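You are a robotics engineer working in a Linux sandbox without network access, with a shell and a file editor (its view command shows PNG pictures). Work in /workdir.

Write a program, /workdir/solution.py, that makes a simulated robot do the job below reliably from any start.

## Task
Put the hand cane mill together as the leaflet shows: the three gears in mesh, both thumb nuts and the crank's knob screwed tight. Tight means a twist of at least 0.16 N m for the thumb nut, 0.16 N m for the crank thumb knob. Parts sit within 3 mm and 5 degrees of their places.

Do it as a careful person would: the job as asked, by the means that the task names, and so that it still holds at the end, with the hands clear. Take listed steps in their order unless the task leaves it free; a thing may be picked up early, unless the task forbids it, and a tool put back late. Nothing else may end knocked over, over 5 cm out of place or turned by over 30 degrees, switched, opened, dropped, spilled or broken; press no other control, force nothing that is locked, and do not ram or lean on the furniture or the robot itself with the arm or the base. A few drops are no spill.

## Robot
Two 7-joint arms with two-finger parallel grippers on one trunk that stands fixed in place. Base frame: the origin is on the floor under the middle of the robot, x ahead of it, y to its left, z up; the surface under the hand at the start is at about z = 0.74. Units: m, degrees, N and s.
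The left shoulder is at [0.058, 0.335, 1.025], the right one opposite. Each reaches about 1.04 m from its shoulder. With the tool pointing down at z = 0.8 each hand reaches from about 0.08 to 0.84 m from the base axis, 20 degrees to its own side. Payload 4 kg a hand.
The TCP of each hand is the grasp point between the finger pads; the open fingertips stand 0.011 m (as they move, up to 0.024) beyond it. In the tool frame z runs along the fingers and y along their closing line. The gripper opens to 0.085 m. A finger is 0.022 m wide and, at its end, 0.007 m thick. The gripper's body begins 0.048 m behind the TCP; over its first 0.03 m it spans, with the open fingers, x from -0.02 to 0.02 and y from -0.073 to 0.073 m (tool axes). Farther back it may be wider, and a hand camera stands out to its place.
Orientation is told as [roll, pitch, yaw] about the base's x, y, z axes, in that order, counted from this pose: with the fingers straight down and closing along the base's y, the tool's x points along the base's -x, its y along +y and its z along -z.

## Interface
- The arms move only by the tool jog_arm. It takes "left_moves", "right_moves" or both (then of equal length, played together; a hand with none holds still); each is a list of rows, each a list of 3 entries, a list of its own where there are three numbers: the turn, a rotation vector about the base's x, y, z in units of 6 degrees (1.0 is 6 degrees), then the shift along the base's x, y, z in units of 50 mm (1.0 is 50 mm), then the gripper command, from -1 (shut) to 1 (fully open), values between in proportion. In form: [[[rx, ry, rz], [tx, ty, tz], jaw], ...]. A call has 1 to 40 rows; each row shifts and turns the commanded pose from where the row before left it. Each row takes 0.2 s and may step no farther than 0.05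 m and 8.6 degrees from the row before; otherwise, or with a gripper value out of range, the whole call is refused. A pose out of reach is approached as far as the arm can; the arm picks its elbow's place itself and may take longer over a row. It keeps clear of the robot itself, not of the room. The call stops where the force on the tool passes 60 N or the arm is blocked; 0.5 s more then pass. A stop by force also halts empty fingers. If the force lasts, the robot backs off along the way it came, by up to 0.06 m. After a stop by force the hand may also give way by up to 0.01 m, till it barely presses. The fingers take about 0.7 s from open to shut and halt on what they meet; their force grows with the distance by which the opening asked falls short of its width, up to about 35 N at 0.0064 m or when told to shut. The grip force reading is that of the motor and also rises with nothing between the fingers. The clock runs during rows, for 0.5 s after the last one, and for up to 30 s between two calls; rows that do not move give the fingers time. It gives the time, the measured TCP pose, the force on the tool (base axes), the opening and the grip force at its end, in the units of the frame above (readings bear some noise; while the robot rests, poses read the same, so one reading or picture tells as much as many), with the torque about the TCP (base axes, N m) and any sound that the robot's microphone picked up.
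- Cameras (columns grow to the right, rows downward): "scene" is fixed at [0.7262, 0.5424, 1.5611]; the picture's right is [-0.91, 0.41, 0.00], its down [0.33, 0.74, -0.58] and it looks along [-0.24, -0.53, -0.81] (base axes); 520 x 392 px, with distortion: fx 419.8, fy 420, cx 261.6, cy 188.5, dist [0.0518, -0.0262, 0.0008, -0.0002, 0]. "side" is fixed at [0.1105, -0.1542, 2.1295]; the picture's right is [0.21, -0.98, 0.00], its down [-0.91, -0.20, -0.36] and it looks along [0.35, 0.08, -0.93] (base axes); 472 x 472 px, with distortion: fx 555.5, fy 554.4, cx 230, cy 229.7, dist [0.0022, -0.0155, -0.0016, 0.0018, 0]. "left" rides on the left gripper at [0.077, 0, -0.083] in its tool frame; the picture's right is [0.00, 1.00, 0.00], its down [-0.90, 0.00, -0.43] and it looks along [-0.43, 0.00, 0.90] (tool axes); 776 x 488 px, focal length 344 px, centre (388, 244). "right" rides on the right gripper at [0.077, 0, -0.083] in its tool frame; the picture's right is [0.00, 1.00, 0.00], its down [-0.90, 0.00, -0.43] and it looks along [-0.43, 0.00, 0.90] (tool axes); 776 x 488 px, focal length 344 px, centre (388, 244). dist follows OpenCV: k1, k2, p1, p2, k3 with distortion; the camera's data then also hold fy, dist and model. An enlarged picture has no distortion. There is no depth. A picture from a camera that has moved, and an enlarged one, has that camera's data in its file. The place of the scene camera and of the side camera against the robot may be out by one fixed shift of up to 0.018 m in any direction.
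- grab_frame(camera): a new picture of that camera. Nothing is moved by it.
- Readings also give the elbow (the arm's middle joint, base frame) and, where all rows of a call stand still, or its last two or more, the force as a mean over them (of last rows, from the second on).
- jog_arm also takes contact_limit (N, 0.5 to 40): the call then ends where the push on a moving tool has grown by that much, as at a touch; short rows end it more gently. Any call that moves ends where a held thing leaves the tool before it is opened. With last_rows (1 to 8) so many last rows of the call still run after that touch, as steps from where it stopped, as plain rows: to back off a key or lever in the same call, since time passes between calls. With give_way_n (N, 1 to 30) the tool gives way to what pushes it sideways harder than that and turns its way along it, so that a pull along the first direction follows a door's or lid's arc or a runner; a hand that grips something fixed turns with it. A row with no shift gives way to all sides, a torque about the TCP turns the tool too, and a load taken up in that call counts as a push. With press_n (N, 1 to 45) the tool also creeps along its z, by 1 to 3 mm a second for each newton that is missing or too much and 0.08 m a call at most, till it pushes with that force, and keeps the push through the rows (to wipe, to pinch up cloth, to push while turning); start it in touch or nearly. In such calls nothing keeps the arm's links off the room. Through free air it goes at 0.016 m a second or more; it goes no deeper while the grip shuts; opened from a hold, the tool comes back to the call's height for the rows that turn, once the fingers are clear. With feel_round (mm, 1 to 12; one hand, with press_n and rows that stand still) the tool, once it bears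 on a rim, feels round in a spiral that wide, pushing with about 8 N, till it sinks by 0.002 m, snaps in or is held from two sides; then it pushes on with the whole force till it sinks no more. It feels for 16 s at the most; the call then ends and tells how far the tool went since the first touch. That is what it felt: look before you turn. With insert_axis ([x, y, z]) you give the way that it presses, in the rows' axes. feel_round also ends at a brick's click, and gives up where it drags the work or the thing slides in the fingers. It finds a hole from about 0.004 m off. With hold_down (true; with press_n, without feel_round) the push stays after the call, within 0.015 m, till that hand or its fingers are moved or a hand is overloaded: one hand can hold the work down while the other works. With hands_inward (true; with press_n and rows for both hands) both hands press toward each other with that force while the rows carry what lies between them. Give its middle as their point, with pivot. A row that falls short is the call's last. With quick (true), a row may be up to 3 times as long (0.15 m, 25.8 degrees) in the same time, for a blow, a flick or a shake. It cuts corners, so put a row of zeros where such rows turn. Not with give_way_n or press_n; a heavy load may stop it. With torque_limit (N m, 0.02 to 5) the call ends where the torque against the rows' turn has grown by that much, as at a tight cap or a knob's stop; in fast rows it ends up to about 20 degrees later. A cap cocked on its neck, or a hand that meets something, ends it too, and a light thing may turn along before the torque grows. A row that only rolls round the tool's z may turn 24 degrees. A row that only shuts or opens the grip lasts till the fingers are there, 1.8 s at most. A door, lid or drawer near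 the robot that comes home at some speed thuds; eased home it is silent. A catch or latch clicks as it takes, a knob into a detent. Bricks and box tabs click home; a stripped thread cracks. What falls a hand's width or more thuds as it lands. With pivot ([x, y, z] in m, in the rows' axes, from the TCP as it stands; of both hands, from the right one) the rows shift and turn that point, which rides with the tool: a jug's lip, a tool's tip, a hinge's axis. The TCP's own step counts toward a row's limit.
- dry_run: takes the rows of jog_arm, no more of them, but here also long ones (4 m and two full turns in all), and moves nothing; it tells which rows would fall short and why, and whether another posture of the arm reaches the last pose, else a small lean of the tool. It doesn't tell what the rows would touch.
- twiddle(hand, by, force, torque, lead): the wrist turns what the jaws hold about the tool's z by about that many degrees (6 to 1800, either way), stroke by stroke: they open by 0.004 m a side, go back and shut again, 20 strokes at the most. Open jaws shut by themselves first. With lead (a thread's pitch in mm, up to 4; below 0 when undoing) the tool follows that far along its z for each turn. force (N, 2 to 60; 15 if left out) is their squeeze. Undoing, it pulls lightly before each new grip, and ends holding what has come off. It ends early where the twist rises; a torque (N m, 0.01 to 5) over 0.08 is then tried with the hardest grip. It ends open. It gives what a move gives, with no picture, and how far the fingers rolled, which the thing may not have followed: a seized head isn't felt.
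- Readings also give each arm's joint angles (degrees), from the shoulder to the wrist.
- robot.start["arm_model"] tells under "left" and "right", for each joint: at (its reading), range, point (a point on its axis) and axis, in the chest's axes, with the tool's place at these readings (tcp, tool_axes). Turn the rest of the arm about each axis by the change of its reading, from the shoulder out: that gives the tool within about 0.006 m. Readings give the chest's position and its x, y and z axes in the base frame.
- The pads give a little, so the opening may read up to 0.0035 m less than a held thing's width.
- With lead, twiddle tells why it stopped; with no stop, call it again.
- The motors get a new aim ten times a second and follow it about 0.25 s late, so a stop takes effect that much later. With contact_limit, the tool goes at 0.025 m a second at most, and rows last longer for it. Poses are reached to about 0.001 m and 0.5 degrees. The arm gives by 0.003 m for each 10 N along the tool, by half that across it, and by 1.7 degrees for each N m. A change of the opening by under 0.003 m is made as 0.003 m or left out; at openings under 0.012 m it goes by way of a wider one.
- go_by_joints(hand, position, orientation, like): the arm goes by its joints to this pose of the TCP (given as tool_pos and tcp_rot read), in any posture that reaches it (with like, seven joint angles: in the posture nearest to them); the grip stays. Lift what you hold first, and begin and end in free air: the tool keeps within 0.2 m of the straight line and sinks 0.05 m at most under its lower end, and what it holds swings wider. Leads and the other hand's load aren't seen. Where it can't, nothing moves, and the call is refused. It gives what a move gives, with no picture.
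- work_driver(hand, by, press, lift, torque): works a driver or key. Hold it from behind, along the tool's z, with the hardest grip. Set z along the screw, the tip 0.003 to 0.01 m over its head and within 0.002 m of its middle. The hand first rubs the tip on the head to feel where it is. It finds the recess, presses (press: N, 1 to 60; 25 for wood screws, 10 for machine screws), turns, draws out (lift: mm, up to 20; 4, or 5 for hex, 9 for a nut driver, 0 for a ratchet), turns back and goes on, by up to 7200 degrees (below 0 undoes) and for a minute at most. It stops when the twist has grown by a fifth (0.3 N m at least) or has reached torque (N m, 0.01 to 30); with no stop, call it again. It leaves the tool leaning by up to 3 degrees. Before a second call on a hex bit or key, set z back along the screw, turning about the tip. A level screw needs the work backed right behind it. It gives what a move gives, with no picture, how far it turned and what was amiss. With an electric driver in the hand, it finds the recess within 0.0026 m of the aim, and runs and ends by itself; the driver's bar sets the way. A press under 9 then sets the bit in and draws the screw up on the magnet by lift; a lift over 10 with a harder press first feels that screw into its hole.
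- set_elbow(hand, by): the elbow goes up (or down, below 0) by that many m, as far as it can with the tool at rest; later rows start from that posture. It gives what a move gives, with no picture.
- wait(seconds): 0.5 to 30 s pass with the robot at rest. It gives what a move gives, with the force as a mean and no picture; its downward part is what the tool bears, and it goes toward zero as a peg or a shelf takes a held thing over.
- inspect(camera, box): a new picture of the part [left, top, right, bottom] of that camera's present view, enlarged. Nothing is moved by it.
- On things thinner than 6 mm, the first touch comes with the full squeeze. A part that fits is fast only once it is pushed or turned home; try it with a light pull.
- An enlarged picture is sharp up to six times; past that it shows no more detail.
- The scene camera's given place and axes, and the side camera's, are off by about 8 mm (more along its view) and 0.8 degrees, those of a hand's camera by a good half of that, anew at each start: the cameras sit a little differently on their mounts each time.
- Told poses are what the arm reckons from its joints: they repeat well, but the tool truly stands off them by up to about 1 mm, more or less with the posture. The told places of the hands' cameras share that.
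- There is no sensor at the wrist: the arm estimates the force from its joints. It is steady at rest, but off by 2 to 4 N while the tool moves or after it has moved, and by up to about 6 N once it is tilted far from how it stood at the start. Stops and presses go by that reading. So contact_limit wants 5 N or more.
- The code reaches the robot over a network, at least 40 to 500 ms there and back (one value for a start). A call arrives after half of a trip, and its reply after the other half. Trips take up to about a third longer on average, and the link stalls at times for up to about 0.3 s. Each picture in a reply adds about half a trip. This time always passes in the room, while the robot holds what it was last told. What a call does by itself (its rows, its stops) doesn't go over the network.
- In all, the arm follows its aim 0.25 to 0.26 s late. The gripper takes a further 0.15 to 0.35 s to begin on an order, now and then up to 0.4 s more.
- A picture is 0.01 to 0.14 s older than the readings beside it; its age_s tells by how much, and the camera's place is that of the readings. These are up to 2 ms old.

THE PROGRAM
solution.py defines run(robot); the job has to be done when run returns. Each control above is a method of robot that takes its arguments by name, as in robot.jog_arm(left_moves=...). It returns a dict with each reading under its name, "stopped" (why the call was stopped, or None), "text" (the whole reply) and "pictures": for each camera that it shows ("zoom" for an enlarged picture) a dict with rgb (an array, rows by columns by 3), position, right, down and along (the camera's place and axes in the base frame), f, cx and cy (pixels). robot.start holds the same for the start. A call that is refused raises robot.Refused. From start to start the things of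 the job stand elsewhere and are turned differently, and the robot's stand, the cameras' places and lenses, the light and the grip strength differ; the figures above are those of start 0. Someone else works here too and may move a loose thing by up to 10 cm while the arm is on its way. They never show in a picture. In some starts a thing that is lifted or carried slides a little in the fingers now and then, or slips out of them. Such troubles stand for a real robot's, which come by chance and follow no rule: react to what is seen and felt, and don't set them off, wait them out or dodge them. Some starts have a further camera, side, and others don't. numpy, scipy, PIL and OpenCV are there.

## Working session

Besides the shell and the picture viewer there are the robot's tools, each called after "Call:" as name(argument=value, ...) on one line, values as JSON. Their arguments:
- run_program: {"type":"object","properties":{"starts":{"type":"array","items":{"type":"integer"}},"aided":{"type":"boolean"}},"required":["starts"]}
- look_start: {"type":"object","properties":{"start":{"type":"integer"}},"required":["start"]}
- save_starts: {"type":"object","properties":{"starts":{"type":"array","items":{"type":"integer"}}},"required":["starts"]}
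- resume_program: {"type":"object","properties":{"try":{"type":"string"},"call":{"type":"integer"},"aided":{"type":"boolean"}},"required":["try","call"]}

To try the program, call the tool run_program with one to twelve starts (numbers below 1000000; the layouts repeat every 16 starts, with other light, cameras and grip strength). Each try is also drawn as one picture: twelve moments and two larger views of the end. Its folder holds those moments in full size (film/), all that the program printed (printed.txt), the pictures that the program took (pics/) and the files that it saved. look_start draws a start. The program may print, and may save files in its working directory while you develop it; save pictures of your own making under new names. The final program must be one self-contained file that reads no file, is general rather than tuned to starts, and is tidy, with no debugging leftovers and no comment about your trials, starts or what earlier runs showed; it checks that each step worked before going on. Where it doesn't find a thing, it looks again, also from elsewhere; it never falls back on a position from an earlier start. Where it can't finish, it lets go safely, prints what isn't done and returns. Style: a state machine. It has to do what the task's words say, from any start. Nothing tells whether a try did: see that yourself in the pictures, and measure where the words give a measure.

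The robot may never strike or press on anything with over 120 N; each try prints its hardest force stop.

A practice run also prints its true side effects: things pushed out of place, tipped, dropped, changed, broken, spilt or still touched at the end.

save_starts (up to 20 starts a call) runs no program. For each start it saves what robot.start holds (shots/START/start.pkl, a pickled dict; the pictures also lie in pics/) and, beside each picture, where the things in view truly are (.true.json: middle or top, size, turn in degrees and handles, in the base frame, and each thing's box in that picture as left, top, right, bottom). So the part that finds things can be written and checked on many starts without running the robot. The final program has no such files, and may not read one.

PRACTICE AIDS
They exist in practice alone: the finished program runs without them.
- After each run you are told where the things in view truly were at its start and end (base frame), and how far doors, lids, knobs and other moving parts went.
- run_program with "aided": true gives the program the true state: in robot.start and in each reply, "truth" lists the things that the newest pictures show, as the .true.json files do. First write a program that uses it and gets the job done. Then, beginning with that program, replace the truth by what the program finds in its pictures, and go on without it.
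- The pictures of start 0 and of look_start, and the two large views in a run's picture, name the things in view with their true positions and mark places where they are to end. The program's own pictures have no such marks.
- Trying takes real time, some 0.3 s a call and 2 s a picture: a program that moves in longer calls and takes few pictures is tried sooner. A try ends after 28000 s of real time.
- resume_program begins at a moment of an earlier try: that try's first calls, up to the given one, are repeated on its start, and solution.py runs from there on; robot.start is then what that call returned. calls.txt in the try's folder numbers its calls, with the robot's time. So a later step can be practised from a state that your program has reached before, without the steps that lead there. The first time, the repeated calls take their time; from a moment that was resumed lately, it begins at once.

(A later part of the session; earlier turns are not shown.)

```bash
cd /workdir; wc -l src/*
```

```text
    15 src/00_header.py
   298 src/10_geometry.py
   196 src/20_shapes.py
    61 src/22_gripper.py
   215 src/30_vision.py
   147 src/32_search.py
    43 src/34_calibration.py
   123 src/36_kinds.py
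   116 src/40_scene.py
   213 src/42_arm.py
   304 src/44_planning.py
    52 src/46_looking.py
   214 src/48_finding.py
   117 src/50_survey.py
   453 src/60_job.py
  2567 total
```

```bash
cd /workdir; cat src/60_job.py
```

```text
# ---------------------------------------------------------------- the job

LOOKOUT = 60 * MM
SQUARE_PLAY = 3.5
MOST_TROUBLES = 9


class State(enum.Enum):
    EXPLORE = enum.auto()
    SEEK = enum.auto()
    CHOOSE = enum.auto()
    EXAMINE = enum.auto()
    TAKE = enum.auto()
    PASS = enum.auto()
    SET_DOWN = enum.auto()
    STEADY = enum.auto()
    CARRY = enum.auto()
    AIM = enum.auto()
    INSERT = enum.auto()
    SCREW = enum.auto()
    RELEASE = enum.auto()
    PRESS = enum.auto()
    CHECK = enum.auto()
    RECOVER = enum.auto()
    FINISH = enum.auto()
    END = enum.auto()


class Job:
    """The state machine: each state's method does one thing and returns the next state."""

    def __init__(self, robot):
        self.link = Link(robot)
        self.arms = left, right = Arm(self.link, "left"), Arm(self.link, "right")
        left.other, right.other = right, left
        self.scene = self.step = self.planner = self.taking = self.placing = None
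        self.arm = self.part = self.seat = self.steadier = None
        self.keying = 0.0
        self.troubles = self.troubles_in_hand = self.searches = self.sought = 0

    def run(self, state=State.EXPLORE):
        while state is not State.END:
            DEV.enter(self, state)  #DEV
            try:
                state = getattr(self, "on_" + state.name.lower())()
            except (Trouble, np.linalg.LinAlgError) as trouble:
                DEV.log('TROUBLE', trouble)  #DEV
                print(f"{state.name.lower()}: {trouble}")
                self.troubles += 1
                state = State.RECOVER if self.troubles <= MOST_TROUBLES else State.FINISH

    def open_steps(self):
        return [step for step in STEPS if not (self.scene and self.scene.seated_at(step))]

    # ---- finding the parts

    def on_explore(self):
        base, views = find_base(self.arms), []
        for arm in self.arms[::-1]:
            park(unexplored(base), arm.other)
            seen = calibrate(unexplored(base), arm)
            base = seen if arm.side < 0 else base
            arm.bias = seen.p - base.p
            views += [view.shifted(-arm.bias) for view in survey(unexplored(base), arm)]
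        DEV.survey(views, base)  #DEV
        scene = Scene(base)
        scene.clutter = [find_leaflet(scene, views), *find_cloths(scene, views)]
        find_parts(scene, views)
        self.scene = scene
        return State.SEEK if any(map(scene.missing, KINDS)) else State.CHOOSE

    def on_seek(self):
        """Look for the missing parts: round the places where they were, else all over the table."""
        scene = self.scene
        self.part = None
        for arm in self.arms:
            if arm.pose.p[2] < TABLE_HEIGHT + TALLEST_PART + 50 * MM:
                arm.move(within_reach(arm, arm.aim.raised(TABLE_HEIGHT + TALLEST_PART + 60 * MM - arm.aim.p[2])))
            arm.set_jaws(FULL_OPENING)
        while self.sought < len(scene.vacated):
            part, self.sought = scene.vacated[self.sought], self.sought + 1
            if scene.missing(part.kind):
                spot = np.append(part.middle[:2], TABLE_HEIGHT + 20 * MM)
                arm = min(self.arms, key=lambda arm: np.linalg.norm(arm.shoulder - spot))
                park(wary(scene), arm.other)
                views = [arm.look().shifted(-arm.bias) for _ in look_around(wary(scene), arm, spot, (0.33, 0.38), (0, 20, 30), 3)]
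                DEV.survey(views, scene.base)  #DEV
                forget_absent(scene, views)
                find_parts(scene, views, (spot, 0.2))
        if any(map(scene.missing, KINDS)):
            self.searches, views = self.searches + 1, []
            for arm in self.arms:
                park(wary(scene), arm.other)
                views += [view.shifted(-arm.bias) for view in survey(wary(scene), arm, 0.08 * (self.searches % 3 - 0.5))]
            DEV.survey(views, scene.base)  #DEV
            forget_absent(scene, views)
            find_parts(scene, views)
            self.sought = len(scene.vacated)
        return State.CHOOSE

    def plan(self, parts):
        self.planner = Planner(self.scene, self.step, self.scene.base @ self.step.seat)
        self.taking = self.planner.best_taking(self.arms, parts)
        if self.taking is None:
            raise Trouble(f"no grip is found for the {self.step.kind.name}")
        self.arm, self.part = self.taking.arm, self.taking.part
        DEV.log('plan', self.step.kind.name, self.arm.name, 'cost', self.taking.cost, 'width', self.taking.grip.width, 'lean', angle_between((self.part.pose @ self.taking.grip.tool).axis, -UP), 'at', self.part.middle * 1000, 'tilt', self.part.pose.tilt)  #DEV

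    def on_choose(self):
        self.part = None
        if not self.open_steps():
            return State.FINISH
        self.step = self.open_steps()[0]
        parts = self.scene.loose(self.step.kind)
        if not parts:
            return State.SEEK if self.searches < 3 else State.FINISH
        seat = self.scene.base @ self.step.seat
        self.plan([part for part in parts if over_seat(part, seat)] or parts)
        return State.EXAMINE

    def on_examine(self):
        """See from two sides exactly how the chosen part lies, and whether its neighbours are still there."""
        scene, arm, part, close, wide = self.scene, self.arm, self.part, [], []
        park(scene, arm.other)
        arm.set_jaws(FULL_OPENING)
        for _ in look_around(scene, arm, part.middle, (0.23, 0.29), (0, 20, 35), 2, part):
            close.append(arm.look(part.middle, 1.1 * part.shape.radius + 14 * MM))
            wide.append(arm.look())
        found = identify(scene, part, close)
        DEV.log('examined', found.kind.name, found.score, (found.pose(found.kind.shape.middle) - part.middle) * 1000, 'tilt', found.pose.tilt); [DEV.show('exam%d' % k, v, [(found.kind.shape, found.pose)], scene.occluders(part)) for k, v in enumerate(close)]; DEV.survey(close, scene.base, 'exam')  #DEV
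        if found.score < 0.3:
            scene.forget(part)
            raise Trouble(f"the {part.kind.name} is not where it was")
        part.pose = found.pose
        if found.kind is not part.kind and scene.loose(found.kind):
            part.trade_kinds(scene.loose(found.kind)[0])
            raise Trouble(f"the {found.kind.name} was taken for another roller")
        if forget_absent(scene, wide):
            raise Trouble("a part has been moved")
        self.plan([part])
        return State.TAKE

    # ---- getting hold of the part

    def grasp(self, arm, grip, known):
        """Come to the part, look at it closely and pinch it."""
        part = self.part
        arm.span = grip.width
        arm.set_jaws(grip.width + 2 * SIDE_ROOM)
        travel(self.scene, arm, (part.pose @ grip.tool).backed(STANDOFF))
        view = arm.look(part.middle, part.shape.radius * 1.2 + 8 * MM)
        fit = refit(part, [view], self.scene.occluders(part), known)
        DEV.log('refit', fit.support, (fit.pose.p - part.pose.p) * 1000, rotvec(fit.pose.R @ part.pose.R.T)); DEV.show('take', view, [(part.shape, fit.pose)])  #DEV
        if fit.support < 0.3:
            raise Trouble(f"the {part.kind.name} doesn't show where it was")
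        part.pose = fit.pose
        tool = part.pose @ grip.tool
        arm.move(tool.backed(35 * MM))
        touched = arm.feel(tool, 10)
        arm.set_jaws(0)
        DEV.log('shut', touched, arm.read('gripper_width') * 1000, arm.read('grip_force'), tool.local(arm.pose.p) * 1000, arm.read('ft_force'))  #DEV
        if not arm.pinching:
            arm.shunned.append(tool)
            raise Trouble(f"the {part.kind.name} is not between the fingers")
        arm.load, self.troubles_in_hand = part, 0
        arm.hold = grip.hold.shifted(arm.pose.local(tool.p) * [1, 0, 1])

    def let_go(self, arm, back=STANDOFF):
        arm.load = None
        arm.set_jaws(max(arm.opening, arm.span + 2 * LETTING_GO + 1))
        arm.move(arm.aim.backed(back), 0.02)

    def look_at_load(self):
        """See how the part sits in the fingers, and tell whether that has changed much."""
        arm, part, before = self.arm, self.part, self.arm.hold
        if not arm.pinching:
            raise Trouble(f"the {part.kind.name} has slipped")
        view = arm.look(part.middle, part.shape.radius * 1.15 + 3 * MM)
        fit = refit_held(part, arm.pose, view)
        DEV.show('hold', view, [(part.shape, fit.pose)])  #DEV
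        if fit.support > 0.3:
            part.pose, arm.hold = fit.pose, arm.pose.inverse() @ fit.pose
        return (before.gap(arm.hold) > (3 * MM, 4)).any()

    def on_take(self):
        arm = self.arm
        park(self.scene, arm.other)
        self.grasp(arm, self.taking.grip, RESTING)
        on_mill = over_seat(self.part, self.scene.base @ self.step.seat)
        arm.move(arm.aim.raised(self.step.entry * MM + HOVER if on_mill else 30 * MM), 0.015)
        self.look_at_load()
        return State.CARRY

    def on_pass(self):
        """Hand the part over to the other arm."""
        giver, taker = self.arm, self.arm.other
        meeting = self.planner.meeting(giver, self.part, giver.hold, giver.span)
        if meeting is None:
            return State.SET_DOWN
        DEV.log('meeting', meeting.cost, meeting.grip.width, meeting.pose.p * 1000, (meeting.pose @ giver.hold.inverse()).axis, (meeting.pose @ meeting.grip.tool).axis)  #DEV
        park(self.scene, taker)
        travel(self.scene, giver, meeting.pose @ giver.hold.inverse())
        if self.look_at_load():
            return State.CARRY
        self.grasp(taker, meeting.grip, OFFERED)
        self.arm = taker
        self.let_go(giver)
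        park(self.scene, giver)
        self.look_at_load()
        return State.CARRY

    def on_set_down(self):
        """Rest the part on a free place, to take it anew."""
        arm = self.arm
        park(self.scene, arm.other)
        tool = setting_down(self.scene, arm).tool
        if tool is None:
            raise Trouble(f"there is no place for the {self.part.kind.name}")
        travel(self.scene, arm, tool.raised(30 * MM))
        arm.feel(tool.raised(-8 * MM), 6)
        self.let_go(arm)
        self.troubles += 1
        return State.CHOOSE if self.troubles <= MOST_TROUBLES else State.FINISH

    def on_steady(self):
        """Have the other hand keep the crank from turning with the knob."""
        arm, crank = self.arm.other, self.scene.seated_at(STEPS[-2])
        tool = steadying(self.scene, arm, crank, self.scene.base @ self.step.seat).tool
        if tool is None:
            raise Trouble("the crank can't be held")
        arm.span, self.steadier = 31, None
        arm.set_jaws(arm.span + 2 * SIDE_ROOM)
        travel(self.scene, arm, tool.backed(STANDOFF))
        arm.move(tool.backed(25 * MM))
        touched = arm.feel(tool, 8)
        arm.set_jaws(0)
        DEV.log('steady', touched, arm.read('gripper_width') * 1000, tool.axis, tool.R[:, 0], arm.read('ft_force'))  #DEV
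        if not arm.pinching:
            arm.shunned.append(tool)
            raise Trouble("the crank's counterweight is not between the fingers")
        self.steadier = arm
        return State.CARRY

    # ---- bringing it to its seat

    def on_carry(self):
        arm = self.arm
        self.placing = self.planner.placing(arm, self.part, arm.hold, arm.span)
        DEV.log('placing', self.placing.cost, self.placing.drop * 1000)  #DEV
        if self.placing is NOWHERE:
            return State.PASS
        if self.step.kind is KNOB and not self.steadier:
            return State.STEADY
        self.seat = self.placing.tool @ arm.hold
        if not self.steadier:
            park(self.scene, arm.other)
        travel(self.scene, arm, within_reach(arm, self.placing.tool.raised(self.step.entry * MM + LOOKOUT)))
        if self.look_at_load():
            raise Trouble(f"the {self.part.kind.name} has shifted in the fingers")
        return State.AIM

    def on_aim(self):
        arm, step, scene, seat = self.arm, self.step, self.scene, self.seat
        held = [(self.part.shape, self.part.pose)]
        view = arm.look(seat.raised(step.entry * MM / 2).p, 0.07)
        fit = fit_pose(scene.mill(), scene.base, [view], stiffness((0.8, 0.8, 0.5), 0.03), 1.2, held)
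        shift = fit.pose.p - scene.base.p
        DEV.log('mill', fit.support, shift * 1000); DEV.show('mill', view, [(scene.mill(), fit.pose)], held)  #DEV
        self.keying = 0.0
        if step.kind in (GEAR, CRANK):
            roller = scene.roller_under(seat)
            view = arm.look(seat.raised(12 * MM).p, 0.025)
            others = held + [(shape, pose.shifted(shift)) for shape, pose in scene.occluders(roller, self.part)]
            fit = refit_square(roller, shift, view, others)
            self.keying = wrap(fit.pose.yaw - seat.yaw, 90)
            DEV.log('square', fit.support, fit.count, fit.pose.yaw, (fit.pose.p - roller.pose.p - shift) * 1000, 'keying', self.keying); DEV.show('square', view, [(SQUARES[roller.kind], fit.pose)], others)  #DEV
            shift = shift + (fit.pose.p - roller.pose.p - shift) * [1, 1, 0]
            roller.pose = Pose(roller.pose.p, turn_z(fit.pose.yaw))
        self.seat = seat.shifted(shift)
        arm.move((self.seat.spun(self.keying) @ arm.hold.inverse()).raised(step.entry * MM + HOVER))
        if self.look_at_load():
            raise Trouble(f"the {self.part.kind.name} has shifted in the fingers")
        return State.INSERT

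    def height(self):
        """How far the part in the hand is above its seat."""
        return self.part.pose.p[2] - self.seat.p[2]

    def spin(self, degrees):
        """Turn the part in the hand about the upright."""
        arm = self.arm
        goal = arm.aim.turned(turn_z(degrees), (arm.aim @ arm.hold).p)
        count = 1 + int(abs(degrees) / 4)
        arm.follow([arm.aim.turned(turn_z(degrees * (k + 1) / count), (goal @ arm.hold).p) for k in range(count)])

    def lower(self, height, slack, remedies):
        """Bring the part down to this height above its seat, trying the remedies where it catches."""
        for remedy in [*remedies, None]:
            touched = self.arm.feel(self.arm.aim.raised(height - self.height()), 8)
            DEV.log('down', touched, 'left', self.height() * 1000, 'xy', (self.part.pose.p - self.seat.p)[:2] * 1000, 'force', self.arm.read('ft_force'))  #DEV
            if self.height() < height + slack:
                return
            if remedy:
                remedy()
        raise Trouble(f"the {self.part.kind.name} won't go down")

    def on_insert(self):
        arm, step = self.arm, self.step
        above = self.seat.spun(self.keying).raised((step.entry + 3) * MM)
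        arm.settle(above @ arm.hold.inverse(), above.p, 0.5 * MM)
        feel_round = functools.partial(arm.press, 12, feel_round=3)
        remedies = [feel_round, feel_round]

        def wiggles(*turns):
            def wiggle(degrees):
                arm.move(arm.aim.raised(1.5 * MM))
                self.spin(degrees)
            return [functools.partial(wiggle, degrees) for degrees in turns]

        if step.kind in (NUT, KNOB):
            self.lower(2 * MM, 7.5 * MM, remedies)
            return State.SCREW
        if step.kind in (GEAR, CRANK):
            self.lower(12.5 * MM if step.kind is GEAR else 2 * MM, 2 * MM, wiggles(5, -10, 5) + remedies)
            overshoot = np.sign(self.keying) * min(abs(self.keying), SQUARE_PLAY)
            self.spin(wrap(self.seat.yaw - self.part.pose.yaw) - overshoot)
            self.spin(overshoot)
            remedies = wiggles(5, -10, 15, -20)
        if step.kind is BUSH:
            remedies.insert(0, functools.partial(arm.press, 25))
        drop = self.placing.drop
        self.lower(drop or -1.5 * MM, 2 * MM if drop else 3.5 * MM, remedies)
        return State.RELEASE

    def on_screw(self):
        """Run the nut down until it resists, give it a firm last turn, and feel whether it holds."""
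        arm = self.arm
        for torque in (0.25,) * 4 + (0.19,) * 2:
            if arm.twiddle(1800, torque):
                opening = arm.opening
                arm.move(arm.aim.spun(-20))
                arm.move(arm.aim.spun(4))
                arm.set_jaws(0)
                arm.play([arm.aim.spun(3 * k) for k in (1, 2, 3, 4, 5, 6, 6, 6)])
                arm.set_jaws(opening)
                if arm.twiddle(90, torque):
                    self.part.tight = True
                    return State.RELEASE
        raise Trouble(f"the {self.part.kind.name} won't get tight")

    def on_release(self):
        self.let_go(self.arm, 25 * MM if self.step.kind is BUSH else STANDOFF)
        if self.steadier:
            self.let_go(self.steadier)
            self.steadier = None
        return State.PRESS if self.step.kind is BUSH else State.CHECK

    def on_press(self):
        """Push a bush home with the shut fingertips."""
        arm, top = self.arm, self.seat.raised(19.5 * MM).p
        tool = Pose(top, arm.aim.R).backed(tip_reach(0) * MM)
        tool = tool.raised(top[2] - tool(fingers_shape(0).hull)[:, 2].min())
        arm.set_jaws(0)
        arm.move(tool.raised(14 * MM))
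        for newtons in (30, 45, None):
            arm.feel(tool.raised(-3 * MM), 8)
            DEV.log('press touch', (arm.pose.p - tool.p) * 1000, arm.read('ft_force'))  #DEV
            if arm.pose.p[2] - tool.p[2] < 0.8 * MM or newtons is None:
                break
            arm.press(newtons, 8)
            DEV.log('pressed', (arm.pose.p - tool.p) * 1000, arm.read('ft_force'))  #DEV
            arm.move(tool.shifted(UP * (arm.pose.p[2] - tool.p[2] + 3 * MM)), 0.005)
        arm.move(arm.aim.raised(10 * MM), 0.01)
        arm.opening = 40
        arm.move(arm.aim.backed(STANDOFF - 20 * MM), 0.02)
        return State.CHECK

    def on_check(self):
        """See whether the part sits in its place; where in doubt, look from two more sides."""
        scene, arm, part, step = self.scene, self.arm, self.part, self.step
        seat = scene.base @ step.seat
        seat = seat.spun(Pose(R=seat.R.T @ part.pose.R).yaw)
        middle, radius = seat(part.shape.middle), part.shape.radius * 1.2 + 25 * MM
        fit = sitting(scene, part, seat, step.entry, [arm.look(middle, radius)])
        if fit.support < 0.3 or fit.pose.p[2] - seat.p[2] > 2.5 * MM:
            part.pose = seat.raised(step.entry * MM / 2)
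            arm.set_jaws(FULL_OPENING)
            views = [arm.look(middle, radius) for _ in look_around(scene, arm, middle, (0.25, 0.3), (35, 50), 2, part)]
            fit = sitting(scene, part, seat, step.entry, views)
        part.pose = fit.pose
        if fit.support < 0.25:
            scene.forget(part)
            raise Trouble(f"the {part.kind.name} is not in its place")
        if fit.pose.p[2] - seat.p[2] > 2.8 * MM or (step.kind in (NUT, KNOB) and not part.tight):
            self.part = None
            raise Trouble(f"the {part.kind.name} is not home")
        part.pose, part.step, part.margin = seat.spun(Pose(R=seat.R.T @ fit.pose.R).yaw), step, 1.2 * MM
        self.troubles = self.searches = 0
        for arm in self.arms:
            arm.shunned = []
        return State.CHOOSE

    # ---- when something went wrong, and at the end

    def withdraw(self, arm):
        """Open an empty hand and draw it back, if it is close to anything."""
        P = arm.pose(fingers_shape(arm.width).skin)
        if any(thing.distance(P) < 20 * MM for thing in self.scene.things() + [arm.other.body]):
            arm.set_jaws(max(arm.opening, arm.span + 2 * SIDE_ROOM, arm.width + 4))
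            arm.move(within_reach(arm, arm.aim.backed(STANDOFF)), 0.02)

    def on_recover(self):
        """Get the hands clear, and go on from where the part now is."""
        scene, part = self.scene, self.part
        if scene is None:
            return State.EXPLORE
        self.steadier, dropped = None, False
        for arm in sorted(self.arms, key=lambda arm: arm.load is not None):
            arm.play([arm.aim] * 3)
            if arm.load and not (arm.opening == 0 and arm.width > max(arm.span / 3, 2)):
                arm.load, dropped = None, True
            if arm.load:
                self.arm, arm.span = arm, arm.span if arm.pinching else arm.width
            else:
                self.withdraw(arm)
        seat = self.step and scene.base @ self.step.seat
        if self.arm and self.arm.load:
            clear = seat.p[2] + self.step.entry * MM + 2 * HOVER if over_seat(part, seat) else part.pose.p[2] + HOVER
            self.arm.move(within_reach(self.arm, self.arm.aim.raised(max(clear - part.pose.p[2], 0))), 0.015)
            self.troubles_in_hand += 1
            return State.CARRY if self.troubles_in_hand % 4 else State.SET_DOWN
        if part in scene.parts and over_seat(part, seat):
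            return State.CHECK
        if dropped and part in scene.parts:
            scene.forget(part)
        return State.SEEK if self.sought < len(scene.vacated) else State.CHOOSE

    def on_finish(self):
        """Leave nothing in the hands, take them clear of the work, and tell what isn't done."""
        for arm in self.arms if self.scene else ():
            with contextlib.suppress(Trouble):
                if arm.load:
                    self.arm, self.part = arm, arm.load
                    self.on_set_down()
                self.withdraw(arm)
                park(self.scene, arm)
        for step in self.open_steps():
            print(f"not done: the {step.kind.name} is not fitted")
        return State.END


def run(robot):
    Job(robot).run()
```

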